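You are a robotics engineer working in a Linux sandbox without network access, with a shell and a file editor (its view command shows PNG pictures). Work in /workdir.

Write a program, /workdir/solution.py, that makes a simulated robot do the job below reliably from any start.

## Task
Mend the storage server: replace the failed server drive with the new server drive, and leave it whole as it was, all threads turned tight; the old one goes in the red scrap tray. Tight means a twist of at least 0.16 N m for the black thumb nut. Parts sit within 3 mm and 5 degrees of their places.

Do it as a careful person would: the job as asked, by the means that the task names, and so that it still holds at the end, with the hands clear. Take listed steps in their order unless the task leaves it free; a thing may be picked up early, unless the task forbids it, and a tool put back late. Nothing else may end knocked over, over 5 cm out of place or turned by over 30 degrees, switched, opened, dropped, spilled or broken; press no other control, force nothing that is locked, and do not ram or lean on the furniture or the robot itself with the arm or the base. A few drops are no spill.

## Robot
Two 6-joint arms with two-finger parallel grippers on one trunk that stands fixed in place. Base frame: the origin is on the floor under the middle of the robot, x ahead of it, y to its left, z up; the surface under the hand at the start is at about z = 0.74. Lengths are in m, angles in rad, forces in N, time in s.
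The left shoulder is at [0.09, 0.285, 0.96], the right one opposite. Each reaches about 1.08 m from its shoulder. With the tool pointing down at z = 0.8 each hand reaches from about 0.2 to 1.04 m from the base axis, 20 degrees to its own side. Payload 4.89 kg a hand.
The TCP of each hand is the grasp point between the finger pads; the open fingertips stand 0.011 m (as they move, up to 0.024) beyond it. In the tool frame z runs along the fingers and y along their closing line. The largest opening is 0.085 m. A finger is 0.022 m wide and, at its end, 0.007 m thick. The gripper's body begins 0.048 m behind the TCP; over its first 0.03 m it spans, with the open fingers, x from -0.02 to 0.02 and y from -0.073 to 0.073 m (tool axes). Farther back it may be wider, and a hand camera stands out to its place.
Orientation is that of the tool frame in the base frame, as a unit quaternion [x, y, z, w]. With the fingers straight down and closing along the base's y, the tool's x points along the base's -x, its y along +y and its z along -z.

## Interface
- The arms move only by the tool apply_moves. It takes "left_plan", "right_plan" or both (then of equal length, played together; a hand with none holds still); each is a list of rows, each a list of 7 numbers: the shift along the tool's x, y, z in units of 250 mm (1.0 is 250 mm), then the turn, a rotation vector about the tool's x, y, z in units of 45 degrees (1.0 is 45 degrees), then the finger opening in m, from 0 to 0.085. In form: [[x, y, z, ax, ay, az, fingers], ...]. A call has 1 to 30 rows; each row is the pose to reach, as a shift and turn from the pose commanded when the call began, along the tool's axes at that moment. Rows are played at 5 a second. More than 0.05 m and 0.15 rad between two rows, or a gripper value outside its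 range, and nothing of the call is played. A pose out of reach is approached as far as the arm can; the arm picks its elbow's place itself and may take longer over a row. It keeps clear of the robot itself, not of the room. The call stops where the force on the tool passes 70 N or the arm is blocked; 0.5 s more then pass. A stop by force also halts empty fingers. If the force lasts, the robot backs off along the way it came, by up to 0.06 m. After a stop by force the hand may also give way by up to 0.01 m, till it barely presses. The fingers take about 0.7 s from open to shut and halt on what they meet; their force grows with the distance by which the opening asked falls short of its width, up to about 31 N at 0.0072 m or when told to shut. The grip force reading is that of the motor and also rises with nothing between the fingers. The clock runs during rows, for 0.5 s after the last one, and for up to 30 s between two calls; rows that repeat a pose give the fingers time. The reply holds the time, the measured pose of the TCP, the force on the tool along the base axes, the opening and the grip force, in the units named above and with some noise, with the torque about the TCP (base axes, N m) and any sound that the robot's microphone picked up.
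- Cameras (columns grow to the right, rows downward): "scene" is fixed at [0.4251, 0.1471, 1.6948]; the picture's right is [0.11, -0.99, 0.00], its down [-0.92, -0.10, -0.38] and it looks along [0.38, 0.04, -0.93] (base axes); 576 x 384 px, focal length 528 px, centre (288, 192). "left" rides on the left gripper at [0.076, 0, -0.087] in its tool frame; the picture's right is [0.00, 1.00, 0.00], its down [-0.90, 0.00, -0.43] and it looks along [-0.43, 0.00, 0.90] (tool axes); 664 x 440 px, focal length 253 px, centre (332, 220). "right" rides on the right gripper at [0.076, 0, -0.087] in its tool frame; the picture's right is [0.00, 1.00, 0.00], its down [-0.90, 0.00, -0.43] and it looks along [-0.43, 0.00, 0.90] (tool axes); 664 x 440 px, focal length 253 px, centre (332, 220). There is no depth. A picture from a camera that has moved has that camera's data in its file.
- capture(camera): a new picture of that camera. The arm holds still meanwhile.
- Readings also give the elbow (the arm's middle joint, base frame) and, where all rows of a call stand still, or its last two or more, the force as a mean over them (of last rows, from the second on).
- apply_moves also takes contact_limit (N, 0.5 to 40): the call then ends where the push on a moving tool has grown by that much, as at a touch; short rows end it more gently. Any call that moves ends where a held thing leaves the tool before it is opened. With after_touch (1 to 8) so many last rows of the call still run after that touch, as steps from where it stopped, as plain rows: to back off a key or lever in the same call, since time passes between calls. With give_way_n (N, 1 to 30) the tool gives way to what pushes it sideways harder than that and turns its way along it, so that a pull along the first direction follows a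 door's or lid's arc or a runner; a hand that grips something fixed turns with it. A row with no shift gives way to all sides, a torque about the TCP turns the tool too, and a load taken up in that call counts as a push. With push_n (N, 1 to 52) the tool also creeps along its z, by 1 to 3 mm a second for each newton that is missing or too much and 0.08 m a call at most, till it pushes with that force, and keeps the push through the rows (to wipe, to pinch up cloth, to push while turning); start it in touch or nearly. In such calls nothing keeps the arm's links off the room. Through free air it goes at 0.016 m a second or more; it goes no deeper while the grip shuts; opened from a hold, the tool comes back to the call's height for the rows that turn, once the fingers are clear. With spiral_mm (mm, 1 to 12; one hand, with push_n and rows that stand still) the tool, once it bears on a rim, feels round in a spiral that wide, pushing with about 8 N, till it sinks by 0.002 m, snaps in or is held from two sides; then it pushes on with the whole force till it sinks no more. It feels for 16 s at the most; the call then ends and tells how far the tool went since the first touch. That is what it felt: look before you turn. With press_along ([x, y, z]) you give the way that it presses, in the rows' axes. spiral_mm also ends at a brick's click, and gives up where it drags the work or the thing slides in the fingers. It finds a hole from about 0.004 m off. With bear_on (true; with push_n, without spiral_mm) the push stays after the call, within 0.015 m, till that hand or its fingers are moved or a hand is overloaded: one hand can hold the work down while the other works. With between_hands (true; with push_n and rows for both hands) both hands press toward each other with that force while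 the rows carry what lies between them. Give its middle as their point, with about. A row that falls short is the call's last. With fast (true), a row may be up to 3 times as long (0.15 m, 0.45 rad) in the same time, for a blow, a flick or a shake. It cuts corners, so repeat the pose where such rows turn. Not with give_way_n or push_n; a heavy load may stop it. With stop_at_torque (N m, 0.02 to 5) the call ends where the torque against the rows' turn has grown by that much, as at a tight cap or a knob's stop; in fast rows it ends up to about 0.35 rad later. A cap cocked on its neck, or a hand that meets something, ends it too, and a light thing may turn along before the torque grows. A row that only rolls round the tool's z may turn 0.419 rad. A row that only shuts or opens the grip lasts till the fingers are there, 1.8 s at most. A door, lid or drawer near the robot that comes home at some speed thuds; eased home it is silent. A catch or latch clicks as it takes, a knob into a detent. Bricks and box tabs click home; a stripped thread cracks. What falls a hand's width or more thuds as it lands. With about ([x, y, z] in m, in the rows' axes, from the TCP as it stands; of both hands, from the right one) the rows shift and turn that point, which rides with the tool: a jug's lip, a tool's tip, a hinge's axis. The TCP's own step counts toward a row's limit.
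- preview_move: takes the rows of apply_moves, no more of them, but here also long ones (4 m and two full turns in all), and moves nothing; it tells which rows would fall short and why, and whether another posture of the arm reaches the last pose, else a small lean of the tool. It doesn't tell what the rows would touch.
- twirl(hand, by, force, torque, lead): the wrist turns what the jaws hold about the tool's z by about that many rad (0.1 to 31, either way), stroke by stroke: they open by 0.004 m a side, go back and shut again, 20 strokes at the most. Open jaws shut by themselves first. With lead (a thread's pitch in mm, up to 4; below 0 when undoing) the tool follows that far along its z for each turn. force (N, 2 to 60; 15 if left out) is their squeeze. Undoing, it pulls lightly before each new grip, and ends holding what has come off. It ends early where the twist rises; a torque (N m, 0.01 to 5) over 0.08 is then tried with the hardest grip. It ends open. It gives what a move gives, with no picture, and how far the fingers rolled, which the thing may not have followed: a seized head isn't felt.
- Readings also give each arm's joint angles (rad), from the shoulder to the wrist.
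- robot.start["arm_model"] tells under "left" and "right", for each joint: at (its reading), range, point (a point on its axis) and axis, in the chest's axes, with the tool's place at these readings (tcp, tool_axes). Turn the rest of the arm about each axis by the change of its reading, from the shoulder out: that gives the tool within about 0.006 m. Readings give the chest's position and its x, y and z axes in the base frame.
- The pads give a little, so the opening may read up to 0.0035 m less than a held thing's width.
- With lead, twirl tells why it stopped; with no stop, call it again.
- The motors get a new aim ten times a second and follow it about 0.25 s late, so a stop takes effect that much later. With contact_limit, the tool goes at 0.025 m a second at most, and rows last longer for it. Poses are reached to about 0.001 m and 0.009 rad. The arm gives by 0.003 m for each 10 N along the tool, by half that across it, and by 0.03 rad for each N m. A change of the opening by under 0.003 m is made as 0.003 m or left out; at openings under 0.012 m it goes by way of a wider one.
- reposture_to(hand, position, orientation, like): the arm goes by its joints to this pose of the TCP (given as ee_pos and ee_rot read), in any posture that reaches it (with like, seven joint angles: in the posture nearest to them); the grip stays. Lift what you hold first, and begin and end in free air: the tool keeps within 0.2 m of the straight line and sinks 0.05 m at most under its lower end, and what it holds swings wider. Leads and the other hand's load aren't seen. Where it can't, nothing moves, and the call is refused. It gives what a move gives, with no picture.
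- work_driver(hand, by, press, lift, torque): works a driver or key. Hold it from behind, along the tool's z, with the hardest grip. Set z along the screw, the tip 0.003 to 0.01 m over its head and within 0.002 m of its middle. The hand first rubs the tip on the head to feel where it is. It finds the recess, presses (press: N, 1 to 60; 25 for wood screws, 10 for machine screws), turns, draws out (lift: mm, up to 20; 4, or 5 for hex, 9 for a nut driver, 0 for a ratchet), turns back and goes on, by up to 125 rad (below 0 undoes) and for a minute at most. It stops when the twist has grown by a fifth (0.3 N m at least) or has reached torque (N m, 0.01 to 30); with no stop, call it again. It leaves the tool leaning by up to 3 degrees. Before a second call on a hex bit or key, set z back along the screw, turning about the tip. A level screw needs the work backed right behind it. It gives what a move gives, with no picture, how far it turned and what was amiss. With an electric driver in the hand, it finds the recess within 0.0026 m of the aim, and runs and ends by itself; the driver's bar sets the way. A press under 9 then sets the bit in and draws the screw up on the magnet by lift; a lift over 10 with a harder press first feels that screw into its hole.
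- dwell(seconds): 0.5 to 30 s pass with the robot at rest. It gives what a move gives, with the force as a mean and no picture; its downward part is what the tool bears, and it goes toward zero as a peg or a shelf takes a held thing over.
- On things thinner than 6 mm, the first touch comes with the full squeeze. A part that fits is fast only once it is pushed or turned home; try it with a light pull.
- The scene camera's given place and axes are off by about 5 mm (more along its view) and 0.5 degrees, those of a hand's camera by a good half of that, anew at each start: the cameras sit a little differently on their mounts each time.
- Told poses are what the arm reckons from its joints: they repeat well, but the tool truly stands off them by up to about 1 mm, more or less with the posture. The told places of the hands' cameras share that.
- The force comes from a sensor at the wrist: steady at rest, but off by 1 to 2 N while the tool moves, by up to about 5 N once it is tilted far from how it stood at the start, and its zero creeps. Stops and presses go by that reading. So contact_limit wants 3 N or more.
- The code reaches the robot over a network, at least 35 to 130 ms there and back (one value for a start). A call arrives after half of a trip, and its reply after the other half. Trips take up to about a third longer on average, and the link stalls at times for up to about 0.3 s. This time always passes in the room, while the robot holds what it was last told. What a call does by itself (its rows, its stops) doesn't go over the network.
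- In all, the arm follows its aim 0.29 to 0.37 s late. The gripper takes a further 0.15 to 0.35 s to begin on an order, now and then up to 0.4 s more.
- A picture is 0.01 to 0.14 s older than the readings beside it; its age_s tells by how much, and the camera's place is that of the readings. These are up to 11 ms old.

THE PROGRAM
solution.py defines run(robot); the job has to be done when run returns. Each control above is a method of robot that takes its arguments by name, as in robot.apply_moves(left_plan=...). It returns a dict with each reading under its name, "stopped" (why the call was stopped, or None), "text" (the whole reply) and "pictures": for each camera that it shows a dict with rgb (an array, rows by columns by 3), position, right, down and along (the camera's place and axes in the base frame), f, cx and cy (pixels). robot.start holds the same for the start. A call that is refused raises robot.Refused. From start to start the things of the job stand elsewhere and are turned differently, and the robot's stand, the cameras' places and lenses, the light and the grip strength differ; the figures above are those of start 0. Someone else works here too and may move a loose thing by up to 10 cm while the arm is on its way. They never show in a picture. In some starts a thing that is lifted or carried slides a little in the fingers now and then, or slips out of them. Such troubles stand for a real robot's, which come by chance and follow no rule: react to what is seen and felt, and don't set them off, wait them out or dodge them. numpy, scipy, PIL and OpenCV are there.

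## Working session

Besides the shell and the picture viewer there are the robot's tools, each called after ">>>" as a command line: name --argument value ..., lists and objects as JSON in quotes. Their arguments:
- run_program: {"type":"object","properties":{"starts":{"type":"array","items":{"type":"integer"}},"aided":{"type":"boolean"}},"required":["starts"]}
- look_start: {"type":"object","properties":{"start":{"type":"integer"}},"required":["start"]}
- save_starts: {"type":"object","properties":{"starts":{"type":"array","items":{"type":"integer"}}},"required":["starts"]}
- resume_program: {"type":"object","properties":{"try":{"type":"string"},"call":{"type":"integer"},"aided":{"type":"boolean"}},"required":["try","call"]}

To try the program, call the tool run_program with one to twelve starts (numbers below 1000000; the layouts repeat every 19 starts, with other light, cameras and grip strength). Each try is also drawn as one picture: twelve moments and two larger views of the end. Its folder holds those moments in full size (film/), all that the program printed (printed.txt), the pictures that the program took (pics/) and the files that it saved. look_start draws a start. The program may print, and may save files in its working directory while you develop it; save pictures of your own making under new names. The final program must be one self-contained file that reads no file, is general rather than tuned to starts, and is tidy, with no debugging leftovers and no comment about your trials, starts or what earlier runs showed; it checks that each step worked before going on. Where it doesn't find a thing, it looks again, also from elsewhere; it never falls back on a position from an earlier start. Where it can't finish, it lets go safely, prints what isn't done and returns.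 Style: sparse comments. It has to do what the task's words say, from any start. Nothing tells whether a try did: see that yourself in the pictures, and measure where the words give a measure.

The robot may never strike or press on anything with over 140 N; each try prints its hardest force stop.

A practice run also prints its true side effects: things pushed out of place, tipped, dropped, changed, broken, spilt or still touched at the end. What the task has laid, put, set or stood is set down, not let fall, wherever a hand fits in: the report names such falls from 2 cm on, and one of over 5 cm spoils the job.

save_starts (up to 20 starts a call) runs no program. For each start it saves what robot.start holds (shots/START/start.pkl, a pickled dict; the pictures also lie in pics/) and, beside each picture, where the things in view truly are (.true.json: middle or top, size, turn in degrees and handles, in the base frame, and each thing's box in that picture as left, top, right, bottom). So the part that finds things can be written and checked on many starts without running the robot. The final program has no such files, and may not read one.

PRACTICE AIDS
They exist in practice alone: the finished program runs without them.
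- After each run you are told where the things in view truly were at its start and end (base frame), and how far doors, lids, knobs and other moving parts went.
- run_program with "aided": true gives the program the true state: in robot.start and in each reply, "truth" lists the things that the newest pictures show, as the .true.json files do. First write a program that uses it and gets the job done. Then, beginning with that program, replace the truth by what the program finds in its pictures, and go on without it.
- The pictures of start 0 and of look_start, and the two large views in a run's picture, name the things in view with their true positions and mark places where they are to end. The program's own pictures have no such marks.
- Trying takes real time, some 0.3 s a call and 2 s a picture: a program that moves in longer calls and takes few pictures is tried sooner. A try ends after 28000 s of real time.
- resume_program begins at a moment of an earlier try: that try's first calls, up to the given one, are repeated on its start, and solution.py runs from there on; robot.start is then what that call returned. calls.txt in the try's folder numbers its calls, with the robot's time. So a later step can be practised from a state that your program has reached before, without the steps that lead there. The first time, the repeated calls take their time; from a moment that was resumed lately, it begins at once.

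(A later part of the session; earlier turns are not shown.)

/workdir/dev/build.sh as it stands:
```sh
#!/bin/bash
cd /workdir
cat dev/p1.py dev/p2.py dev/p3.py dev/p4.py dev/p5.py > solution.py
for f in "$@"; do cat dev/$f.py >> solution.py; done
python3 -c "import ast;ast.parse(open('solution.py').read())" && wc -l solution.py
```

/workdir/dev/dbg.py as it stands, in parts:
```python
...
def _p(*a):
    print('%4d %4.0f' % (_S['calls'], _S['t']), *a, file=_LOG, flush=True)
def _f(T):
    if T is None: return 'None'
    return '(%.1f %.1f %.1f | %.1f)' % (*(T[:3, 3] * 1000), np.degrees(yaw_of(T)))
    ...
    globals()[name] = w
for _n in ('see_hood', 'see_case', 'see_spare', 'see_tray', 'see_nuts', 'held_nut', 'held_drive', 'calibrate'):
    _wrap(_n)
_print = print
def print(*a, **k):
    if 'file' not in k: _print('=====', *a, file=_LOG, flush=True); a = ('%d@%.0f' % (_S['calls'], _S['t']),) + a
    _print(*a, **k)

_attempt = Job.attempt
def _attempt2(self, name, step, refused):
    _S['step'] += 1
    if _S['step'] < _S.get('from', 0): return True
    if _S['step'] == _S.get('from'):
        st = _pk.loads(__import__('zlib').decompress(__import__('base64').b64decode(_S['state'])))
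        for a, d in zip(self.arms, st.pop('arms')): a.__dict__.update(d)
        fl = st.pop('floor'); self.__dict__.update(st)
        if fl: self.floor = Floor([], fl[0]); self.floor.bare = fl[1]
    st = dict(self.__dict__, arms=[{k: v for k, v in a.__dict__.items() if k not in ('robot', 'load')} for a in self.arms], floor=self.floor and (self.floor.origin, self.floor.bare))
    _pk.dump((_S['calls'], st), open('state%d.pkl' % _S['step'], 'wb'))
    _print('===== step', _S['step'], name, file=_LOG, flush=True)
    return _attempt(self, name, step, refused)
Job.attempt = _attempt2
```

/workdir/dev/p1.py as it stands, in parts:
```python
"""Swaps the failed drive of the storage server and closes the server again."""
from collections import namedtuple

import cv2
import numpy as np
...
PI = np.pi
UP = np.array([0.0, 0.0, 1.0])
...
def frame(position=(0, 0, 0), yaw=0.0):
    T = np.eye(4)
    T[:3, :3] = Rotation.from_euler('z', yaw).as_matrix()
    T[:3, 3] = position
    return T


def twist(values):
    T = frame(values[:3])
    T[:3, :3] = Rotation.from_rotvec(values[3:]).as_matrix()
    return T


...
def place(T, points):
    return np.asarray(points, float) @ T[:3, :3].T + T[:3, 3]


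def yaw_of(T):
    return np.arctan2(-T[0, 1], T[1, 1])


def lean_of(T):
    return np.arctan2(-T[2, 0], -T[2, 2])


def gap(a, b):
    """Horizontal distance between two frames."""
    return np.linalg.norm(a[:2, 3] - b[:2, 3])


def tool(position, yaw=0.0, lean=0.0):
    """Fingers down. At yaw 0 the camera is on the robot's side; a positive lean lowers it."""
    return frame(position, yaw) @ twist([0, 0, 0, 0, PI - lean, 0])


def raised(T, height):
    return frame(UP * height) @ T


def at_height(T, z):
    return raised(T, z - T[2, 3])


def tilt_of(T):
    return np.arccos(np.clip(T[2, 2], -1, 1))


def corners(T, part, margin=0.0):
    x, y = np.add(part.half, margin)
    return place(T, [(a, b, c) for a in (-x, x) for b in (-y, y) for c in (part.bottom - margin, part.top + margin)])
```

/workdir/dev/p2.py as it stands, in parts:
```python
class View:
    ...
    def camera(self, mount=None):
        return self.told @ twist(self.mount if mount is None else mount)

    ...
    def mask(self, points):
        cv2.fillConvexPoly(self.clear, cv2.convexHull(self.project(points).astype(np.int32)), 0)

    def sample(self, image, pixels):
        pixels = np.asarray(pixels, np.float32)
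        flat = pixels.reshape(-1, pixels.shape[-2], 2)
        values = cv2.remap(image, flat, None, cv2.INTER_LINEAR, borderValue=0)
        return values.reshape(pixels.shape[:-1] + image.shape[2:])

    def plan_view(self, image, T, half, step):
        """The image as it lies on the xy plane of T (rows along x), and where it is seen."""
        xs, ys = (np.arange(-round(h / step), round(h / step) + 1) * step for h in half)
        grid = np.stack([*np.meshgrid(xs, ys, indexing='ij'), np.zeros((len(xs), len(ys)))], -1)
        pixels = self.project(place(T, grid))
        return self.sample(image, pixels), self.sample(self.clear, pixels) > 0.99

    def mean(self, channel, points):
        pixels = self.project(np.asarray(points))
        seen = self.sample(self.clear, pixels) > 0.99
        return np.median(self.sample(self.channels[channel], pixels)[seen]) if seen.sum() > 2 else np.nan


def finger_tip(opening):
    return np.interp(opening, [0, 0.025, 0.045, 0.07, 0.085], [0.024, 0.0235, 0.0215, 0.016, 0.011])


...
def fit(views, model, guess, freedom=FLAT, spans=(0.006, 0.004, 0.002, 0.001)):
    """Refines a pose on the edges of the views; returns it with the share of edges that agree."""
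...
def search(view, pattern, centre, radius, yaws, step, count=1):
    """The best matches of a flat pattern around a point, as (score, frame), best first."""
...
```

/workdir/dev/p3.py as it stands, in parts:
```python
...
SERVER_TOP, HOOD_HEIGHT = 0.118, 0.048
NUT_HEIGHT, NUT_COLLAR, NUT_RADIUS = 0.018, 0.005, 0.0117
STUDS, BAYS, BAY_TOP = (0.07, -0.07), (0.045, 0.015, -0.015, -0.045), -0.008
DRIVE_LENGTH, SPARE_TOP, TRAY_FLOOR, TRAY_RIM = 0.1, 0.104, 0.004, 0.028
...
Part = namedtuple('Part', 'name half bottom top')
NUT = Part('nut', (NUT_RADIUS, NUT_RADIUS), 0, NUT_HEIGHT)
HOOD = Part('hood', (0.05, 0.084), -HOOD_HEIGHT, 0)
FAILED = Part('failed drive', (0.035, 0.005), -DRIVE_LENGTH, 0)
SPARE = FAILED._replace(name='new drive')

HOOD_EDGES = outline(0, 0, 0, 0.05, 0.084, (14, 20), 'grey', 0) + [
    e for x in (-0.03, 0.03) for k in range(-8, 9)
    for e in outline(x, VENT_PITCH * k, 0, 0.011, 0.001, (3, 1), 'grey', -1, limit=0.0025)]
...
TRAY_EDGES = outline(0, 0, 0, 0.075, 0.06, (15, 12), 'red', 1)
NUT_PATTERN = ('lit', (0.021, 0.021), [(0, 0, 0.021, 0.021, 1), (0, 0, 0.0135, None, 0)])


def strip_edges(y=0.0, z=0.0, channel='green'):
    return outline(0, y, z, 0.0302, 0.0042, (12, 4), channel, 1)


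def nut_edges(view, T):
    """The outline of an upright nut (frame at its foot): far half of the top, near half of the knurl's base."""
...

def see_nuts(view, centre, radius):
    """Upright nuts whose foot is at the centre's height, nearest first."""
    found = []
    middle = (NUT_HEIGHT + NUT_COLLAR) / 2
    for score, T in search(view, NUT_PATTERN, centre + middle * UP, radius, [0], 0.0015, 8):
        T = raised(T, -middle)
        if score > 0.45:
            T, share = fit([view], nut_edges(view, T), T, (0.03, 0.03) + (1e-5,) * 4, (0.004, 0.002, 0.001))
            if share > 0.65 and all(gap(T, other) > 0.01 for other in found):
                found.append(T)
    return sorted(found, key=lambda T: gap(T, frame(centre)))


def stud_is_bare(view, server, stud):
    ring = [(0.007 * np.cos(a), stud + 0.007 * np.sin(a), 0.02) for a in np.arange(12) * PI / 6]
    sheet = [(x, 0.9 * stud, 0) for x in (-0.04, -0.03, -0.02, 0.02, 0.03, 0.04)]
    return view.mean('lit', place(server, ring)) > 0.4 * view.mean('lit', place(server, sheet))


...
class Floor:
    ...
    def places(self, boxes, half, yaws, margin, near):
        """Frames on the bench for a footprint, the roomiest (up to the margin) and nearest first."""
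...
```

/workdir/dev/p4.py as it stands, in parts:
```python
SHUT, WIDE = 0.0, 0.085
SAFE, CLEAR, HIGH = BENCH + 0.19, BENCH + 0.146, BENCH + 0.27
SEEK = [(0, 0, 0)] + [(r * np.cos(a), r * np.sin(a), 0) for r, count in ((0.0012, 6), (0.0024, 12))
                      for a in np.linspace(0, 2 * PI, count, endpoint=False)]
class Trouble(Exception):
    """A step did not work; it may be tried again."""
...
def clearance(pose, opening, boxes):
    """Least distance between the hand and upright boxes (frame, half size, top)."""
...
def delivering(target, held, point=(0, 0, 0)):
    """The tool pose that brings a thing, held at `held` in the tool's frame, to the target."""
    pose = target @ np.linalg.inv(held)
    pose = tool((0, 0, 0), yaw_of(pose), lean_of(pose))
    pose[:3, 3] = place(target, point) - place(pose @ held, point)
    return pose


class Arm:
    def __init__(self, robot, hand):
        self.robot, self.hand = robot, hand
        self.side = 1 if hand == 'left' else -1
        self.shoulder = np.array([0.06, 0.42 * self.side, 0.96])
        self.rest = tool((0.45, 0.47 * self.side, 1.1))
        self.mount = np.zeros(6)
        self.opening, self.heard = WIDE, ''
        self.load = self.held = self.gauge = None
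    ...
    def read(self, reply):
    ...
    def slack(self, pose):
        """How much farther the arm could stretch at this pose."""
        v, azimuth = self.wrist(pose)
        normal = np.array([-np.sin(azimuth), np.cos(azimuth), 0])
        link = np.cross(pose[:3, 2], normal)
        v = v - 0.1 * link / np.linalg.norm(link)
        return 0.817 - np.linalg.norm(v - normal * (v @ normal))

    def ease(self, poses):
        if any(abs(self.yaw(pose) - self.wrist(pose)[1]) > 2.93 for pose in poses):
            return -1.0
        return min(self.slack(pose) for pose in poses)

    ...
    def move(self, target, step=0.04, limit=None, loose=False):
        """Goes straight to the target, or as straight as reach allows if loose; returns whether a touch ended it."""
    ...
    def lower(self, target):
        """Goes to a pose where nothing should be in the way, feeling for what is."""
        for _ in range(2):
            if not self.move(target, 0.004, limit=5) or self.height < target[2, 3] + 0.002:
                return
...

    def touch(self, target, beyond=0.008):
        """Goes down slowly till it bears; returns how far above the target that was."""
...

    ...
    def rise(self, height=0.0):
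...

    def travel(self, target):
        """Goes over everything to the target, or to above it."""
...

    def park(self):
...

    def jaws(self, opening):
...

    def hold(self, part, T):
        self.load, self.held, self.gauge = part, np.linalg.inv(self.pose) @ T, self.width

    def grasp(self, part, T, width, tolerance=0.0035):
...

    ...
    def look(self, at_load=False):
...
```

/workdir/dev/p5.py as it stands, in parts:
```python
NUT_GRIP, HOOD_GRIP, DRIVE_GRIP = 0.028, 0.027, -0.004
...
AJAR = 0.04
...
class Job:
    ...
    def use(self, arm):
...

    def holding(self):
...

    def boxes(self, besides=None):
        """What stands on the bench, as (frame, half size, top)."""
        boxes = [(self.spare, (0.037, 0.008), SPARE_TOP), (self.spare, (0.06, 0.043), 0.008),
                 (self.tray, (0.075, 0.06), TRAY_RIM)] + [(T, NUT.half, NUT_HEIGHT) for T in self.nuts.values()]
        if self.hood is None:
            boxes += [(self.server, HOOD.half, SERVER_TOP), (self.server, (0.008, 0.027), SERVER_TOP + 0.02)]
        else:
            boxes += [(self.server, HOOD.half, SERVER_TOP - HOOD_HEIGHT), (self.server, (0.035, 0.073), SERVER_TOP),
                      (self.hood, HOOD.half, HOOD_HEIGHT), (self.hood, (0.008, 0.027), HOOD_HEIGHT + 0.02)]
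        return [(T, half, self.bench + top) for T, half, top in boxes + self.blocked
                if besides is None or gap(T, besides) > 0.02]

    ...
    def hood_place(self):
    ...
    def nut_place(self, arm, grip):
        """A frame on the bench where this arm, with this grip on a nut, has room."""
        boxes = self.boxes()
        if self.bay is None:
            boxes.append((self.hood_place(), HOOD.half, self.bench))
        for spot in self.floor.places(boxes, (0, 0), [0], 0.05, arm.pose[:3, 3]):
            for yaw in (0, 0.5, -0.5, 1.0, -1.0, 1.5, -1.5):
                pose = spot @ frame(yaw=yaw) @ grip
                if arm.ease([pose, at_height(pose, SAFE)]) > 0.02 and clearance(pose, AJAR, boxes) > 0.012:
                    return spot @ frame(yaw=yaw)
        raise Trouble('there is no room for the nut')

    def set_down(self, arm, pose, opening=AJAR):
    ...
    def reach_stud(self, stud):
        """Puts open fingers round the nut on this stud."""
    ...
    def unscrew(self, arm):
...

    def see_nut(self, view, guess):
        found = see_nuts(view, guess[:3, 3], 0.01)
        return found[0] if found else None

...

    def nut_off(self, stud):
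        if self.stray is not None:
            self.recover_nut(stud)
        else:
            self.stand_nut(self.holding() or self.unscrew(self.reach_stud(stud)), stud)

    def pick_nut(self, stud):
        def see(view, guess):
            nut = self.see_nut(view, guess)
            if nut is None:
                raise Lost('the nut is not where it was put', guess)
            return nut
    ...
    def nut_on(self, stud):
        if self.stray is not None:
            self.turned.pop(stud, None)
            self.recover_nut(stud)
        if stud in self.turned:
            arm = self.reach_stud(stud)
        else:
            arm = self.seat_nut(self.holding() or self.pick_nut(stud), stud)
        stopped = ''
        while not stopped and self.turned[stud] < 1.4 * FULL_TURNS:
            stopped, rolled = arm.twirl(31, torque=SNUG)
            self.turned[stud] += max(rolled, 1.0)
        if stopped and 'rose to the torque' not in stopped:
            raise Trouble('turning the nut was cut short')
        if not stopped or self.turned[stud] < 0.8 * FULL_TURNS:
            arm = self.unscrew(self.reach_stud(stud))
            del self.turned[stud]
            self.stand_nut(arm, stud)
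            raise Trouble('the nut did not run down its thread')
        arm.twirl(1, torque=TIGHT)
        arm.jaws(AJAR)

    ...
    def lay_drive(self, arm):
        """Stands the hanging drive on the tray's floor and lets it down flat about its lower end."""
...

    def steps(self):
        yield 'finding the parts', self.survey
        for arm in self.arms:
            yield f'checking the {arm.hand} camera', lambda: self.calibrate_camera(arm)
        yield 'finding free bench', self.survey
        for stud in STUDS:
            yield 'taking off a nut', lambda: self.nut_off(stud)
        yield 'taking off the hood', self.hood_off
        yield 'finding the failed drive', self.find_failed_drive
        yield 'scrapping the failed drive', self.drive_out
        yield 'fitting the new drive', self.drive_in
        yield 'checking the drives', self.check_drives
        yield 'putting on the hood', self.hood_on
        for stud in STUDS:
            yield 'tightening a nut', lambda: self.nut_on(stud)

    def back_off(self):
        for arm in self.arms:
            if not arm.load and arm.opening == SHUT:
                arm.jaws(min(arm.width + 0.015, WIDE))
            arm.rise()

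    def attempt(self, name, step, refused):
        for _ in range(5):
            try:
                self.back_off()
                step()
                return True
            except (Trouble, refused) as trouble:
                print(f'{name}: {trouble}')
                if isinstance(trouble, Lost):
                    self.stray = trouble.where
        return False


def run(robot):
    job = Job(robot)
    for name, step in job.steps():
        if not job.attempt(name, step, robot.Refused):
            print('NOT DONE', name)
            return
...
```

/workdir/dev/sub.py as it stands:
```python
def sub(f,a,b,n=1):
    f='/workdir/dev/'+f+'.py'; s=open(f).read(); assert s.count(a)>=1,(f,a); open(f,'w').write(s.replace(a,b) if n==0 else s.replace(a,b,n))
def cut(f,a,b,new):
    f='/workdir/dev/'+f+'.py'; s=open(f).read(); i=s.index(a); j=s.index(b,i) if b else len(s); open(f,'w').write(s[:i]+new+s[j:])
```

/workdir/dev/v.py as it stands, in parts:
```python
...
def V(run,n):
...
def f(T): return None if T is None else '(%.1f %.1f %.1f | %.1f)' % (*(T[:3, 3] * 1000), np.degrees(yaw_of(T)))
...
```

```bash
cd /workdir/dev; cat > /tmp/e.py <<'E'
from sub import *
sub('p1',"from collections import namedtuple\n","import copy\nfrom collections import namedtuple\n")
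sub('p1','''def corners(T, part, margin=0.0):''','''def covers(T, half, point):
    return np.all(np.abs((point[:2] - T[:2, 3]) @ frame(yaw=yaw_of(T))[:2, :2]) < half)


def corners(T, part, margin=0.0):''')
sub('p2','''    def sample(self, image, pixels):''','''    def without(self, solids):
        view = copy.copy(self)
        view.clear = self.clear.copy()
        for points in solids:
            view.mask(points)
        return view

    def sample(self, image, pixels):''')
sub('p3','''NUT_HEIGHT, NUT_COLLAR, NUT_RADIUS = 0.018, 0.005, 0.0117
''','''NUT_HEIGHT, NUT_COLLAR, NUT_RADIUS, COLLAR_RADIUS = 0.018, 0.005, 0.0117, 0.006
KNURL = UP * (NUT_COLLAR + NUT_HEIGHT) / 2
''')
sub('p3','''SPARE = FAILED._replace(name='new drive')
''','''SPARE = FAILED._replace(name='new drive')
SERVER = Part('server', HOOD.half, -SERVER_TOP, 0)
HANDLE = Part('handle', (0.008, 0.027), 0, 0.02)
''')
sub('p3','''NUT_PATTERN = ('lit', (0.021, 0.021), [(0, 0, 0.021, 0.021, 1), (0, 0, 0.0135, None, 0)])
''','''NUT_PATTERN = ('lit', (0.021, 0.021), [(0, 0, 0.021, 0.021, 1), (0, 0, 0.0135, None, 0)])
NUT_HULLS = [[(radius * np.cos(a), radius * np.sin(a), z) for a in np.arange(24) * PI / 12 for z in ends]
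             for radius, ends in ((NUT_RADIUS, (NUT_COLLAR, NUT_HEIGHT)), (COLLAR_RADIUS, (0, NUT_COLLAR)))]
# A nut comes to rest upright, upside down, on collar and knurl, or on its side: (tilt, heading).
NUT_POSTURES = [(0, 0), (PI, 0)] + [(tilt, k * PI / 18) for tilt in (0.72, PI / 2) for k in range(36)]
''')
cut('p3','def see_nuts(','def stud_is_bare','''def see_nut(view, guess):
    """An upright nut close to the guess."""
    for score, T in search(view, NUT_PATTERN, guess[:3, 3] + KNURL, 0.01, [0], 0.0015):
        T = frame(-KNURL) @ T
        T, share = fit([view], nut_edges(view, T), T, (0.03, 0.03) + (1e-5,) * 4, (0.004, 0.002, 0.001))
        if score > 0.45 and share > 0.65:
            return T
    return None


def underside(nut):
    return place(nut, NUT_HULLS)[..., 2].min()


def nut_posture(views, point):
    """How a nut lies near this point of a level surface, by its silhouettes; returns (likeness, frame)."""
    plane, step, size = frame(point + KNURL), 0.0005, 54
    sights = []
    for view in views:
        lit, seen = view.plan_view(view.channels['lit'], plane, (0.037, 0.037), step)
        if seen.mean() > 0.3:
            dark = np.clip((0.6 - lit / (np.percentile(lit[seen], 70) + 1)) / 0.12, -1, 1)
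            sights.append((view.camera()[:3, 3], np.float32(dark * seen), np.float32(seen)))
    best = (0.0, None)
    for tilt, heading in NUT_POSTURES if len(sights) > 1 else []:
        T = frame(point, heading) @ twist([0, 0, 0, 0, tilt, 0]) @ frame(-KNURL)
        T = raised(T, point[2] - underside(T))
        match, weight = 0, 0
        for eye, dark, seen in sights:
            shape = np.zeros((2 * size + 1, 2 * size + 1), np.float32)
            for rays in place(T, NUT_HULLS) - eye:
                cast = eye + rays * (plane[2, 3] - eye[2]) / rays[:, 2:] - point
                cv2.fillConvexPoly(shape, cv2.convexHull(np.int32(np.round(cast[:, 1::-1] / step + size))), 1)
            around = cv2.dilate(shape, np.ones((13, 13), np.uint8))
            match = match + cv2.matchTemplate(dark, 2 * shape - around, cv2.TM_CCORR)
            weight = weight + np.maximum(cv2.matchTemplate(seen, around, cv2.TM_CCORR), 0.6 * around.sum())
        likeness = match / weight
        if likeness.max() > best[0]:
            shift = np.subtract(np.unravel_index(likeness.argmax(), likeness.shape), len(likeness) // 2) * step
            best = (likeness.max(), frame((*shift, 0)) @ T)
    return best


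def dark_spots(views, centre):
    """Points of the level surface through the centre where something like a nut shows."""
    spots = []
    for view in views:
        for score, T in search(view, NUT_PATTERN, centre + KNURL, 0.2, [0], 0.002, 6):
            point = T[:3, 3] - KNURL
            if score > 0.4 and all(np.linalg.norm(point - other) > 0.008 for other in spots):
                spots.append(point)
    return spots


''')
sub('p4','''class Arm:''','''def fingertips(pose):
    """The height of the fingers' lowest corner."""
    return place(pose, [(x, 0, finger_tip(SHUT)) for x in (-0.011, 0.011)])[:, 2].min()


def righting(held):
    """The tool's pose over the origin at which a held nut comes down most nearly upright."""
    pose = min((tool((0, 0, 0), 0, lean) for lean in LEANS), key=lambda T: tilt_of(T @ held) + 0.3 * abs(lean_of(T)))
    nut = pose @ held
    return frame((*-place(nut, KNURL)[:2], -min(underside(nut), fingertips(pose)))) @ pose


def pinches(nut):
    """Tool poses that pinch a lying nut, with the tilt that each has to leave in it."""
    for yaw in yaw_of(nut) + np.arange(12) * PI / 6:
        for lean in LEANS:
            pose = tool(place(nut, KNURL), yaw, lean) @ frame((-0.007 * lean, 0, -0.0185))
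            pose = raised(pose, max(0, underside(nut) + 0.002 - fingertips(pose)))
            held = np.linalg.inv(pose) @ nut
            yield pose, tilt_of(righting(held) @ held)


class Arm:''')
sub('p4','''SEEK = [''','''LEANS = (0, -0.3, 0.3, -0.55, 0.55, -0.8)
SEEK = [''')
sub('p5',"(self.server, (0.008, 0.027), SERVER_TOP + 0.02)]","(self.server, HANDLE.half, SERVER_TOP + HANDLE.top)]")
sub('p5',"(self.hood, (0.008, 0.027), HOOD_HEIGHT + 0.02)]","(self.hood, HANDLE.half, HOOD_HEIGHT + HANDLE.top)]")
cut('p5','        for spot in self.floor.places(boxes, (0, 0)','        raise Trouble(\'there is no room for the nut','''        grips = [grip, tool(grip[:3, 3] * (-1, 1, 1), 0, -lean_of(grip))]
        for spot in self.floor.places(boxes, (0, 0), [0], 0.05, arm.pose[:3, 3]):
            for yaw in (0, 0.5, -0.5, 1.0, -1.0, 1.5, -1.5):
                poses = [spot @ frame(yaw=yaw) @ grip for grip in grips]
                if (arm.ease(poses + [at_height(poses[0], SAFE)]) > 0.02
                        and all(clearance(pose, AJAR, boxes) > 0.012 for pose in poses)):
                    return spot @ frame(yaw=yaw)
''')
cut('p5','    def see_nut(self','    def nut_off','''    def put_nut(self, arm):
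        grip = righting(arm.held)
        spot = self.nut_place(arm, grip)
        self.set_down(arm, spot @ grip)
        self.stray = spot
        arm.move(raised(arm.aim, 0.04), 0.01)

    def stand_nut(self, arm, stud):
        self.put_nut(arm)
        nut = see_nut(arm.look(), self.stray)
        if nut is None:
            raise Trouble('the nut does not stand upright')
        self.nuts[stud], self.stray = nut, None

    def spot_nut(self, centre, stud):
        """Looks from several sides for a loose nut near the centre, on the bench or on the hood."""
        arm = self.use(max(self.arms, key=lambda a: a.slack(tool((*centre, SAFE)))))
        arm.opening = WIDE
        views = []
        for x, y, yaw in ((0, -0.05, 1.5), (-0.05, 0, 0), (0.07, 0, 0), (0, 0.05, -1.5)):
            arm.travel(tool((*centre + (x, y), SAFE), yaw))
            views.append(arm.look())
        known = [*self.nuts.values(), self.server @ frame((0, -stud, 0))]
        solids = [corners(T, NUT, 0.002) for T in known] + [corners(self.server, HANDLE, 0.002)]
        found = []
        for on_hood in (True, False):
            views = [view.without(solids if on_hood else [corners(self.server, SERVER, 0.002)]) for view in views]
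            for point in dark_spots(views, np.r_[centre, self.bench + SERVER_TOP * on_hood]):
                if covers(self.server, HOOD.half, point) == on_hood:
                    likeness, nut = nut_posture(views, point)
                    if likeness > 0.55:
                        found.append((likeness - gap(nut, self.stray), nut))
        return max(found, key=lambda m: m[0], default=(0, None))[1]

    def find_nut(self, stud):
        around = place(self.server, [(-0.11, 0, 0), (0.09, 0, 0), (0, 0.16, 0), (0, -0.16, 0)])
        for centre in [self.stray[:2, 3], *around[:, :2]]:
            nut = self.spot_nut(centre, stud)
            if nut is not None and np.linalg.norm(nut[:2, 3] - centre) > 0.04:
                nut = self.spot_nut(nut[:2, 3], stud)
            if nut is not None:
                return nut
        raise Trouble('the nut is not to be seen')

    def pinch_nut(self, nut):
        boxes = [box for box in self.boxes() if not covers(*box[:2], nut[:3, 3])]

        def merit(arm, pose, tilt):
            room = min(arm.ease([pose, at_height(pose, SAFE)]), clearance(pose, AJAR, boxes), 0.006)
            return 500 * room - tilt - 0.2 * abs(lean_of(pose)) + 0.05 * (pose[0, 2] + np.cos(yaw_of(pose)))
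        arm, pose, _ = max(((arm, *pinch) for pinch in pinches(nut) for arm in self.arms), key=lambda c: merit(*c))
        self.use(arm).opening = AJAR
        arm.travel(pose)
        arm.lower(raised(pose, 0.02))
        if arm.touch(pose, 0.0) > 0:
            arm.move(raised(arm.aim, 0.002))
        arm.grasp(NUT, nut, 0.021, 0.006)
        return not arm.move(raised(arm.aim, 0.012), 0.002, limit=6)

    def recover_nut(self, stud):
        """Finds a nut that has got away and stands it up, by one swing of the hand after another."""
        self.nuts.pop(stud, None)
        self.turned.pop(stud, None)
        for count in range(6):
            if not self.holding():
                nut = self.find_nut(stud)
                if count and tilt_of(nut) < 0.1 and gap(nut, self.stray) < 0.02:
                    self.nuts[stud], self.stray = frame(nut[:3, 3]), None
                    return
                if not self.pinch_nut(nut):
                    self.holding().jaws(AJAR)
                    self.unscrew(self.reach_stud(stud))
            self.put_nut(self.holding())
        raise Trouble('the nut does not stand up')

''')
sub('p5',"nut = self.see_nut(view, guess)","nut = see_nut(view, guess)")
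sub('p5','''            self.turned.pop(stud, None)
            self.recover_nut(stud)
        if stud in''','''            self.recover_nut(stud)
        if stud in''')
cut('p5','    def steps(self):',None,'''    def steps(self):
        return [('finding the parts', self.survey),
                *((f'checking the {arm.hand} camera', partial(self.calibrate_camera, arm)) for arm in self.arms),
                ('finding free bench', self.survey),
                *((f'taking off nut {k}', partial(self.nut_off, stud)) for k, stud in enumerate(STUDS, 1)),
                ('taking off the hood', self.hood_off),
                ('finding the failed drive', self.find_failed_drive),
                ('scrapping the failed drive', self.drive_out),
                ('fitting the new drive', self.drive_in),
                ('checking the drives', self.check_drives),
                ('putting on the hood', self.hood_on),
                *((f'tightening nut {k}', partial(self.nut_on, stud)) for k, stud in enumerate(STUDS, 1))]

    def back_off(self):
        for arm in self.arms:
            if not arm.load and arm.opening == SHUT:
                arm.release()
            arm.rise()

    def attempt(self, name, step, tries=5):
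        for _ in range(tries):
            try:
                self.back_off()
                step()
                return True
            except Exception as trouble:
                print(f'{name}: {trouble}')
                if isinstance(trouble, Lost):
                    self.stray = trouble.where
        return False

    def put_away(self):
        arm = self.holding()
        if arm.load is NUT:
            self.put_nut(arm)
        elif arm.load is FAILED:
            self.lay_drive(arm)
        else:
            self.set_down(arm, delivering(self.hood_place() if arm.load is HOOD else self.spare, arm.held))

    def withdraw(self):
        for arm in self.arms:
            if arm.load:
                arm.touch(at_height(arm.aim, self.bench + NUT_GRIP))
                arm.release()
            arm.park()


def run(robot):
    job = Job(robot)
    steps = job.steps()
    while steps and job.attempt(*steps[0]):
        del steps[0]
    if job.holding():
        job.attempt('setting down the load', job.put_away, 1)
    job.attempt('drawing back', job.withdraw)
    print('Not done: ' + ', '.join(name for name, _ in steps) if steps else 'The server is mended.')
''')
sub('p1',"from collections import namedtuple\n","from collections import namedtuple\nfrom functools import partial\n")
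sub('p4','''    def hold(self, part, T):''','''    def release(self):
        self.jaws(min(self.width + 0.015, WIDE))

    def hold(self, part, T):''')
sub('dbg',"'see_nuts', ","'see_nut', 'see_server', ")
sub('dbg',"def _attempt2(self, name, step, refused):","def _attempt2(self, name, step, *more):")
sub('dbg',"return _attempt(self, name, step, refused)","""def logged():
        try: step()
        except Exception as e:
            if not isinstance(e, Trouble): __import__('traceback').print_exc()
            raise
    return _attempt(self, name, logged, *more)""")
sub('dbg',"_print = print\n","""_np = nut_posture
def nut_posture(views, point):
    r = _np(views, point)
    _p('      posture', point * 1000, '%.2f' % r[0], _f(r[1]), '' if r[1] is None else 'tilt %.0f' % np.degrees(tilt_of(r[1])))
    return r
_print = print
""")
E
PYTHONPATH=. python3 /tmp/e.py; cd ..; dev/build.sh dbg; cat > tmp/a.py <<'E'
exec(open('/workdir/dev/v.py').read().split("if __name__")[0])
vs=[V('015_start18',n) for n in (17,18)]
print([t for t in vs[0].truth if 'black' in t['name']])
t=time.time()
for p in dark_spots(vs,np.array([.57,.1,.74])):
    l,T=nut_posture(vs,p); print(p*1000,l,f(T),T is not None and np.degrees(tilt_of(T)))
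print(time.time()-t)
for tilt in (0,.72,PI/2,PI):
    T=frame((.6,.1,.74),0.3)@twist([0,0,0,0,tilt,0])@frame(-KNURL); T=raised(T,.74-underside(T))
    t=time.time(); P=sorted(pinches(T),key=lambda p:p[1]+0.2*abs(lean_of(p[0])))
    for pose,res in P[:3]:
        g=righting(np.linalg.inv(pose)@T)
        print(tilt,f(pose),'lean %.2f'%lean_of(pose),'res %.0f'%np.degrees(res),f(g),'%.2f'%lean_of(g),'tips %.1f nut %.1f'%(1000*fingertips(g),1000*underside(g@np.linalg.inv(pose)@T)))
    print(time.time()-t)
E
python3 tmp/a.py
```

```text
1555 solution.py
[{'name': 'black thumb nut', 'centre': [0.568, 0.101, 0.751], 'size': [0.024, 0.024, 0.018], 'yaw': -30.0, 'tilt': 42, 'foot_top_z': [0.734, 0.768]}, {'name': 'black thumb nut', 'centre': [0.5, 0.073, 0.749], 'size': [0.024, 0.024, 0.018], 'yaw': -44.0, 'tilt': 0, 'foot_top_z': [0.74, 0.758]}]
[570. 102. 740.] 0.8523394 (564.2 97.6 744.0 | 40.0) 41.25296124941928
[500.  76. 740.] 0.70235634 (500.5 74.0 740.0 | -0.0) 0.0
[722.  20. 740.] 0.3318024 (728.3 13.6 751.7 | 140.0) 89.99999999999999
[764.  -6. 740.] 0.37096357 (769.9 -15.8 751.7 | 130.0) 89.99999999999999
[646. 126. 740.] 0.2528119 (636.2 130.9 751.7 | -20.0) 89.99999999999999
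[606.  60. 740.] 0.54895306 (613.8 58.5 751.7 | 170.0) 89.99999999999999
[640. 224. 740.] 0.27557912 (633.7 231.0 751.7 | -60.0) 89.99999999999999
[756. 120. 740.] 0.26570874 (764.8 128.0 751.7 | -120.0) 89.99999999999999
[726. -18. 740.] 0.26645708 (738.8 -14.6 751.7 | -140.0) 89.99999999999999
[726. 138. 740.] 0.2770155 (719.6 129.7 751.7 | 70.0) 89.99999999999999
2.777442455291748
0 (600.0 100.0 770.0 | 17.2) lean 0.00 res 0 (0.0 0.0 30.0 | -0.0) 0.00 tips 6.0 nut -0.0
0 (600.0 100.0 770.0 | 167.2) lean 0.00 res 0 (-0.0 -0.0 30.0 | -0.0) 0.00 tips 6.0 nut -0.0
0 (600.0 100.0 770.0 | -72.8) lean 0.00 res 0 (-0.0 0.0 30.0 | -0.0) 0.00 tips 6.0 nut 0.0
0.023580312728881836
0.72 (600.0 100.0 771.1 | -162.8) lean 0.00 res 5 (13.3 0.0 24.8 | -0.0) -0.80 tips 0.2 nut 0.0
0.72 (600.0 100.0 771.1 | 17.2) lean 0.00 res 10 (-9.7 -0.0 28.1 | -0.0) 0.55 tips 1.9 nut -0.0
0.72 (603.3 101.0 770.9 | -162.8) lean 0.30 res 7 (7.5 0.0 29.2 | -0.0) -0.30 tips 3.0 nut 0.0
0.023337841033935547
1.5707963267948966 (606.1 101.9 769.5 | -162.8) lean 0.55 res 13 (16.0 0.0 24.6 | -0.0) -0.80 tips 0.0 nut 1.9
1.5707963267948966 (609.0 102.8 768.6 | 17.2) lean -0.80 res 13 (-14.4 0.0 26.2 | -0.0) 0.55 tips 0.0 nut 0.8
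1.5707963267948966 (603.3 101.0 770.0 | -162.8) lean 0.30 res 27 (14.7 0.0 24.6 | -0.0) -0.80 tips 0.0 nut 0.3
0.0229034423828125
3.141592653589793 (598.6 93.8 768.2 | 77.2) lean 0.55 res 103 (19.8 0.0 24.6 | -0.0) -0.80 tips 0.0 nut 0.8
3.141592653589793 (601.9 93.9 768.2 | 107.2) lean 0.55 res 103 (19.8 0.0 24.6 | -0.0) -0.80 tips 0.0 nut 0.8
3.141592653589793 (604.7 95.7 768.2 | 137.2) lean 0.55 res 103 (19.8 0.0 24.6 | -0.0) -0.80 tips 0.0 nut 0.8
0.022969961166381836
```

```bash
cd /workdir; cat > dev/x.py <<'E'

def run(robot):
    rng = np.random.default_rng(int(robot.start['pictures']['scene']['rgb'].sum()))
    job = Job(robot)
    for s in job.steps()[:5]:
        if not job.attempt(*s): return
    stud = STUDS[0]
    for k in range(6):
        job.back_off()
        arm = job.pick_nut(stud)
        here = arm.aim[:3, 3].copy(); top = place(job.server, (0, stud, 0))
        mode = 'abc'[k % 3]
        lean = rng.choice([0, 0.5, -0.7]); yaw = rng.uniform(-1, 1)
        if mode == 'a':
            arm.rise(); arm.move(tool(here + UP * 0.16, yaw, lean)); arm.move(tool(here + UP * rng.uniform(0.05, 0.14), yaw, lean))
        else:
            p = top + (here - top) * (rng.uniform(0, 0.15) if mode == 'b' else rng.uniform(0.2, 0.8))
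            arm.travel(tool((p[0], p[1], SAFE), yaw, lean))
        job.stray = arm.pose @ arm.held
        print('drop', mode, _f(job.stray), lean)
        arm.jaws(AJAR)
        ok = job.attempt('recover', partial(job.recover_nut, stud), 2)
        print('recovered', ok)
        if not ok: break
    job.attempt('drawing back', job.withdraw)
E
dev/build.sh dbg x
```

```text
1580 solution.py
```

>>> run_program --starts '[33,34,35,36,37,23]' --aided true

```text
start 33: the program ran to its end; ended at 779 s after 239 calls; force stops 0; side effects: ss nut0 on the floor; picture: runs/020_start33/film.png
truly, at the start (base frame, m): storage server middle [0.651, -0.085, 0.804], turned -63.0 degrees; server hood middle [0.651, -0.085, 0.844], turned -63.0 degrees; server drive middle [0.619, 0.078, 0.794], turned -94.0 degrees; black thumb nut middle [0.619, -0.023, 0.867], turned -63.0 degrees; black thumb nut middle [0.683, -0.147, 0.867], turned -63.0 degrees; red scrap tray top [0.69, -0.273, 0.744], turned -90.0 degrees; tall thumb nut middle [0.608, 0.183, 0.763], turned 90.0 degrees; tall thumb nut middle [0.653, 0.183, 0.763], turned 90.0 degrees; drive holder middle [0.619, 0.078, 0.757], turned -94.0 degrees; blue heat sink middle [0.562, 0.213, 0.752], turned -82.0 degrees; socket frame middle [0.494, 0.207, 0.751], turned -90.0 degrees; tall thumb nut middle [0.698, 0.183, 0.763], turned 90.0 degrees; cooler tray middle [0.61, 0.243, 0.748], turned -90.0 degrees; gold heat sink middle [0.554, 0.287, 0.756], turned -94.0 degrees; tall thumb nut middle [0.743, 0.183, 0.763], turned 90.0 degrees; processor middle [0.492, 0.289, 0.755], turned 0.0 degrees
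truly, at the end (base frame, m): storage server middle [0.651, -0.085, 0.804], turned -63.0 degrees; server hood middle [0.651, -0.085, 0.844], turned -63.0 degrees; server drive middle [0.619, 0.078, 0.794], turned -94.0 degrees; black thumb nut middle [0.683, -0.147, 0.867], turned -63.0 degrees; red scrap tray top [0.69, -0.273, 0.744], turned -90.0 degrees; charger box middle [0.508, -0.564, 0.757], turned -2.0 degrees; processor middle [0.492, 0.289, 0.755], turned 0.0 degrees; mainboard middle [0.625, 0.495, 0.762], turned -90.0 degrees; mouse box middle [0.508, -0.659, 0.758], turned 3.0 degrees; memory box middle [0.618, -0.579, 0.75], turned -87.0 degrees; gold heat sink middle [0.554, 0.287, 0.756], turned -94.0 degrees; return label middle [0.743, -0.604, 0.815], turned -90.0 degrees; cooler fan middle [0.62, 0.279, 0.751], turned -95.0 degrees; socket frame middle [0.494, 0.207, 0.751], turned -90.0 degrees; fan box middle [0.623, -0.684, 0.753], turned -95.0 degrees; blue heat sink middle [0.562, 0.213, 0.752], turned -82.0 degrees
61@304 drop a (513.9 18.1 864.8 | -31.4) 0.5
120@465 recovered True
132@500 drop b (620.4 -22.8 904.4 | -17.8) 0.5
184@636 recover: the fingers missed the nut
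237@773 recover: the fingers missed the nut
237@773 recovered False

start 34: the program ran to its end; ended at 791 s after 250 calls; force stops 0; side effects: ss nut0 on the floor; picture: runs/020_start34/film.png
truly, at the start (base frame, m): storage server middle [0.693, -0.03, 0.804], turned -95.0 degrees; server hood middle [0.693, -0.03, 0.844], turned -95.0 degrees; server drive middle [0.806, 0.139, 0.794], turned -84.0 degrees; black thumb nut middle [0.698, 0.04, 0.867], turned -95.0 degrees; black thumb nut middle [0.687, -0.099, 0.867], turned -95.0 degrees; red scrap tray top [0.84, -0.223, 0.744], turned -90.0 degrees; socket frame middle [0.644, 0.257, 0.751], turned -90.0 degrees; processor middle [0.642, 0.339, 0.755], turned 0.0 degrees; blue heat sink middle [0.712, 0.263, 0.752], turned -82.0 degrees; tall thumb nut middle [0.758, 0.233, 0.763], turned 90.0 degrees; gold heat sink middle [0.704, 0.337, 0.756], turned -94.0 degrees; tall thumb nut middle [0.803, 0.233, 0.763], turned 90.0 degrees; cooler tray middle [0.76, 0.293, 0.748], turned -90.0 degrees; cooler fan middle [0.77, 0.329, 0.751], turned -95.0 degrees; drive holder middle [0.806, 0.139, 0.757], turned -84.0 degrees; tall thumb nut middle [0.848, 0.233, 0.763], turned 90.0 degrees
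truly, at the end (base frame, m): storage server middle [0.692, -0.03, 0.804], turned -95.0 degrees; server hood middle [0.692, -0.03, 0.844], turned -95.0 degrees; server drive middle [0.806, 0.139, 0.794], turned -84.0 degrees; black thumb nut middle [0.687, -0.099, 0.867], turned -95.0 degrees; red scrap tray top [0.84, -0.223, 0.744], turned -90.0 degrees; charger box middle [0.658, -0.514, 0.757], turned -2.0 degrees; processor middle [0.642, 0.339, 0.755], turned 0.0 degrees; mouse box middle [0.658, -0.609, 0.758], turned 3.0 degrees; gold heat sink middle [0.704, 0.337, 0.756], turned -94.0 degrees
60@311 drop a (592.1 90.4 872.8 | -80.8) 0.0
92@388 recovered True
103@419 drop b (673.3 33.3 908.7 | 32.0) -0.7
133@485 recovered True
144@516 drop c (610.2 63.7 909.7 | 21.4) -0.7
196@651 recover: the fingers missed the nut
248@785 recover: the fingers missed the nut
248@785 recovered False

start 35: the program ran to its end; ended at 535 s after 140 calls; force stops 0; side effects: none; picture: runs/020_start35/film.png
truly, at the start (base frame, m): storage server middle [0.751, -0.047, 0.804], turned -94.0 degrees; server hood middle [0.751, -0.047, 0.844], turned -94.0 degrees; server drive middle [0.582, 0.054, 0.794], turned -59.0 degrees; black thumb nut middle [0.756, 0.023, 0.867], turned -94.0 degrees; black thumb nut middle [0.746, -0.117, 0.867], turned -94.0 degrees; red scrap tray top [0.74, -0.223, 0.744], turned -90.0 degrees; tall thumb nut middle [0.658, 0.233, 0.763], turned 90.0 degrees; drive holder middle [0.582, 0.054, 0.757], turned -59.0 degrees; socket frame middle [0.544, 0.257, 0.751], turned -90.0 degrees; blue heat sink middle [0.612, 0.263, 0.752], turned -82.0 degrees; tall thumb nut middle [0.703, 0.233, 0.763], turned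 90.0 degrees; processor middle [0.542, 0.339, 0.755], turned 0.0 degrees; tall thumb nut middle [0.748, 0.233, 0.763], turned 90.0 degrees; gold heat sink middle [0.604, 0.337, 0.756], turned -94.0 degrees; cooler tray middle [0.66, 0.293, 0.748], turned -90.0 degrees; cooler fan middle [0.67, 0.329, 0.751], turned -95.0 degrees
truly, at the end (base frame, m): storage server middle [0.751, -0.047, 0.804], turned -94.0 degrees; server hood middle [0.751, -0.047, 0.844], turned -94.0 degrees; server drive middle [0.582, 0.054, 0.794], turned -59.0 degrees; black thumb nut middle [0.476, 0.172, 0.749], turned 136.0 degrees; black thumb nut middle [0.746, -0.117, 0.867], turned -94.0 degrees; red scrap tray top [0.74, -0.223, 0.744], turned -90.0 degrees; charger box middle [0.558, -0.514, 0.757], turned -2.0 degrees; processor middle [0.542, 0.339, 0.755], turned 0.0 degrees; mouse box middle [0.558, -0.609, 0.758], turned 3.0 degrees; gold heat sink middle [0.604, 0.337, 0.756], turned -94.0 degrees; memory box middle [0.668, -0.529, 0.75], turned -87.0 degrees; socket frame middle [0.544, 0.257, 0.751], turned -90.0 degrees; mainboard middle [0.675, 0.545, 0.762], turned -90.0 degrees; cooler fan middle [0.67, 0.329, 0.751], turned -95.0 degrees; blue heat sink middle [0.612, 0.263, 0.752], turned -82.0 degrees; fan box middle [0.673, -0.634, 0.753], turned -95.0 degrees
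61@327 drop a (692.8 118.3 804.7 | 49.5) 0.5
89@402 recover: the nut slipped out of the fingers
137@529 recover: the nut slipped out of the fingers
137@529 recovered False

start 36: the program ran to its end; ended at 457 s after 113 calls; force stops 0; side effects: ss nut0 on the floor; picture: runs/020_start36/film.png
truly, at the start (base frame, m): storage server middle [0.745, 0.012, 0.804], turned -105.0 degrees; server hood middle [0.745, 0.012, 0.844], turned -105.0 degrees; server drive middle [0.58, 0.161, 0.794], turned -63.0 degrees; black thumb nut middle [0.763, 0.079, 0.867], turned -105.0 degrees; black thumb nut middle [0.727, -0.056, 0.867], turned -105.0 degrees; red scrap tray top [0.74, -0.173, 0.744], turned -90.0 degrees; tall thumb nut middle [0.658, 0.283, 0.763], turned 90.0 degrees; tall thumb nut middle [0.703, 0.283, 0.763], turned 90.0 degrees; gold heat sink middle [0.604, 0.387, 0.756], turned -94.0 degrees; cooler fan middle [0.67, 0.379, 0.751], turned -95.0 degrees; blue heat sink middle [0.612, 0.313, 0.752], turned -82.0 degrees; tall thumb nut middle [0.748, 0.283, 0.763], turned 90.0 degrees; cooler tray middle [0.66, 0.343, 0.748], turned -90.0 degrees; processor middle [0.542, 0.389, 0.755], turned 0.0 degrees; copper heat sink middle [0.766, 0.375, 0.76], turned -87.0 degrees; socket frame middle [0.544, 0.307, 0.751], turned -90.0 degrees
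truly, at the end (base frame, m): storage server middle [0.745, 0.012, 0.804], turned -105.0 degrees; server hood middle [0.745, 0.012, 0.844], turned -105.0 degrees; server drive middle [0.58, 0.161, 0.794], turned -63.0 degrees; black thumb nut middle [0.727, -0.056, 0.867], turned -105.0 degrees; red scrap tray top [0.74, -0.173, 0.744], turned -90.0 degrees; charger box middle [0.558, -0.464, 0.757], turned -2.0 degrees; processor middle [0.542, 0.389, 0.755], turned 0.0 degrees; mouse box middle [0.558, -0.559, 0.758], turned 3.0 degrees; gold heat sink middle [0.604, 0.387, 0.756], turned -94.0 degrees; socket frame middle [0.544, 0.307, 0.751], turned -90.0 degrees; memory box middle [0.668, -0.479, 0.75], turned -87.0 degrees; blue heat sink middle [0.612, 0.313, 0.752], turned -82.0 degrees; cooler fan middle [0.67, 0.379, 0.751], turned -95.0 degrees; fan box middle [0.673, -0.584, 0.753], turned -95.0 degrees; cooler tray middle [0.66, 0.343, 0.748], turned -90.0 degrees; tall thumb nut middle [0.658, 0.283, 0.763], turned 90.0 degrees
60@315 drop a (716.6 164.9 846.8 | -53.8) 0.5
86@383 recover: the fingers missed the nut
111@451 recover: the fingers missed the nut
111@451 recovered False

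start 37: the program crashed; ended at 1165 s after 362 calls; force stops 0; side effects: none; picture: runs/020_start37/film.png
truly, at the start (base frame, m): storage server middle [0.69, 0.053, 0.804], turned -32.0 degrees; server hood middle [0.69, 0.053, 0.844], turned -32.0 degrees; server drive middle [0.613, 0.225, 0.794], turned -92.0 degrees; black thumb nut middle [0.631, 0.09, 0.867], turned -32.0 degrees; black thumb nut middle [0.749, 0.016, 0.867], turned -32.0 degrees; red scrap tray top [0.74, -0.123, 0.744], turned -90.0 degrees; tall thumb nut middle [0.658, 0.333, 0.763], turned 90.0 degrees; tall thumb nut middle [0.703, 0.333, 0.763], turned 90.0 degrees; blue heat sink middle [0.612, 0.363, 0.752], turned -82.0 degrees; gold heat sink middle [0.604, 0.437, 0.756], turned -94.0 degrees; cooler fan middle [0.67, 0.429, 0.751], turned -95.0 degrees; tall thumb nut middle [0.748, 0.333, 0.763], turned 90.0 degrees; cooler tray middle [0.66, 0.393, 0.748], turned -90.0 degrees; socket frame middle [0.544, 0.357, 0.751], turned -90.0 degrees; processor middle [0.542, 0.439, 0.755], turned 0.0 degrees; copper heat sink middle [0.766, 0.425, 0.76], turned -87.0 degrees
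truly, at the end (base frame, m): storage server middle [0.69, 0.053, 0.804], turned -32.0 degrees; server hood middle [0.69, 0.053, 0.844], turned -32.0 degrees; server drive middle [0.613, 0.225, 0.794], turned -92.0 degrees; black thumb nut middle [0.576, 0.136, 0.749], turned 47.0 degrees; black thumb nut middle [0.749, 0.016, 0.867], turned -32.0 degrees; red scrap tray top [0.74, -0.123, 0.744], turned -90.0 degrees; drive holder middle [0.613, 0.225, 0.757], turned -92.0 degrees; socket frame middle [0.544, 0.357, 0.751], turned -90.0 degrees; tall thumb nut middle [0.658, 0.333, 0.763], turned 90.0 degrees; blue heat sink middle [0.612, 0.363, 0.752], turned -82.0 degrees; tall thumb nut middle [0.703, 0.333, 0.763], turned 90.0 degrees; cooler tray middle [0.66, 0.393, 0.748], turned -90.0 degrees; processor middle [0.542, 0.439, 0.755], turned 0.0 degrees; tall thumb nut middle [0.748, 0.333, 0.763], turned 90.0 degrees; gold heat sink middle [0.604, 0.437, 0.756], turned -94.0 degrees; red scrap tray middle [0.74, -0.123, 0.754], turned -90.0 degrees
truly, parts that move: brown carton left bottom flap turns from 90 (shut) to 0 (open) degrees: 0 at the start, 0 to 0 on the way, 0 at the end
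61@324 drop a (553.3 100.2 841.6 | -8.0) 0.5
112@468 recover: the nut slipped out of the fingers
188@680 recovered True
199@712 drop b (629.3 93.3 905.1 | 28.0) 0.5
290@961 recovered True
301@993 drop c (547.9 123.8 901.6 | -55.9) 0.0
356@1143 recovered True
Traceback (most recent call last):
  File "solution.py", line 1565, in run
    arm = job.pick_nut(stud)
  File "solution.py", line 1148, in pick_nut
    arm, nut = self.approach(see, self.nuts[stud], lambda T: self.choose(grips, [T, seat], AJAR), AJAR)
               ~~~~~~~~~~~~~^^^^^^^^^^^^^^^^^^^^^^^^^^^^^^^^^^^^^^^^^^^^^^^^^^^^^^^^^^^^^^^^^^^^^^^^^^^
  File "solution.py", line 973, in approach
    guess, found = found, see(arm.look(), found)
                          ~~~^^^^^^^^^^^^^^^^^^^
  File "solution.py", line 1144, in see
    raise Lost('the nut is not where it was put', guess)
<run_path>.Lost: the nut is not where it was put

start 23: the program ran to its end; ended at 410 s after 94 calls; force stops 0; side effects: none; picture: runs/020_start23/film.png
truly, at the start (base frame, m): storage server middle [0.569, 0.062, 0.804], turned -123.0 degrees; server hood middle [0.569, 0.062, 0.844], turned -123.0 degrees; server drive middle [0.548, 0.225, 0.794], turned -93.0 degrees; black thumb nut middle [0.606, 0.121, 0.867], turned -123.0 degrees; black thumb nut middle [0.531, 0.003, 0.867], turned -123.0 degrees; red scrap tray top [0.69, -0.123, 0.744], turned -90.0 degrees; tall thumb nut middle [0.653, 0.333, 0.763], turned 90.0 degrees; tall thumb nut middle [0.698, 0.333, 0.763], turned 90.0 degrees; tall thumb nut middle [0.608, 0.333, 0.763], turned 90.0 degrees; tall thumb nut middle [0.743, 0.333, 0.763], turned 90.0 degrees; blue heat sink middle [0.562, 0.363, 0.752], turned -82.0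 degrees; copper heat sink middle [0.716, 0.425, 0.76], turned -87.0 degrees; cooler tray middle [0.61, 0.393, 0.748], turned -90.0 degrees; cooler fan middle [0.62, 0.429, 0.751], turned -95.0 degrees; drive holder middle [0.548, 0.225, 0.757], turned -93.0 degrees; red scrap tray middle [0.69, -0.123, 0.754], turned -90.0 degrees
truly, at the end (base frame, m): storage server middle [0.569, 0.062, 0.804], turned -123.0 degrees; server hood middle [0.569, 0.062, 0.844], turned -123.0 degrees; server drive middle [0.548, 0.225, 0.794], turned -93.0 degrees; black thumb nut middle [0.478, 0.127, 0.751], turned -106.0 degrees; black thumb nut middle [0.531, 0.003, 0.867], turned -123.0 degrees; red scrap tray top [0.69, -0.123, 0.744], turned -90.0 degrees; processor middle [0.492, 0.439, 0.755], turned 0.0 degrees; mouse box middle [0.508, -0.509, 0.758], turned 3.0 degrees; charger box middle [0.508, -0.414, 0.757], turned -2.0 degrees; gold heat sink middle [0.554, 0.437, 0.756], turned -94.0 degrees; socket frame middle [0.494, 0.357, 0.751], turned -90.0 degrees; blue heat sink middle [0.562, 0.363, 0.752], turned -82.0 degrees; cooler fan middle [0.62, 0.429, 0.751], turned -95.0 degrees; tall thumb nut middle [0.608, 0.333, 0.763], turned 90.0 degrees; memory box middle [0.618, -0.429, 0.75], turned -87.0 degrees; fan box middle [0.623, -0.534, 0.753], turned -95.0 degrees
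truly, parts that move: brown carton left bottom flap turns from 90 (shut) to 0 (open) degrees: 0 at the start, 0 to 0 on the way, 0 at the end
61@323 drop a (477.0 131.7 872.2 | 45.8) 0.5
77@364 recover: something is in the way
92@404 recover: something is in the way
92@404 recovered False
```

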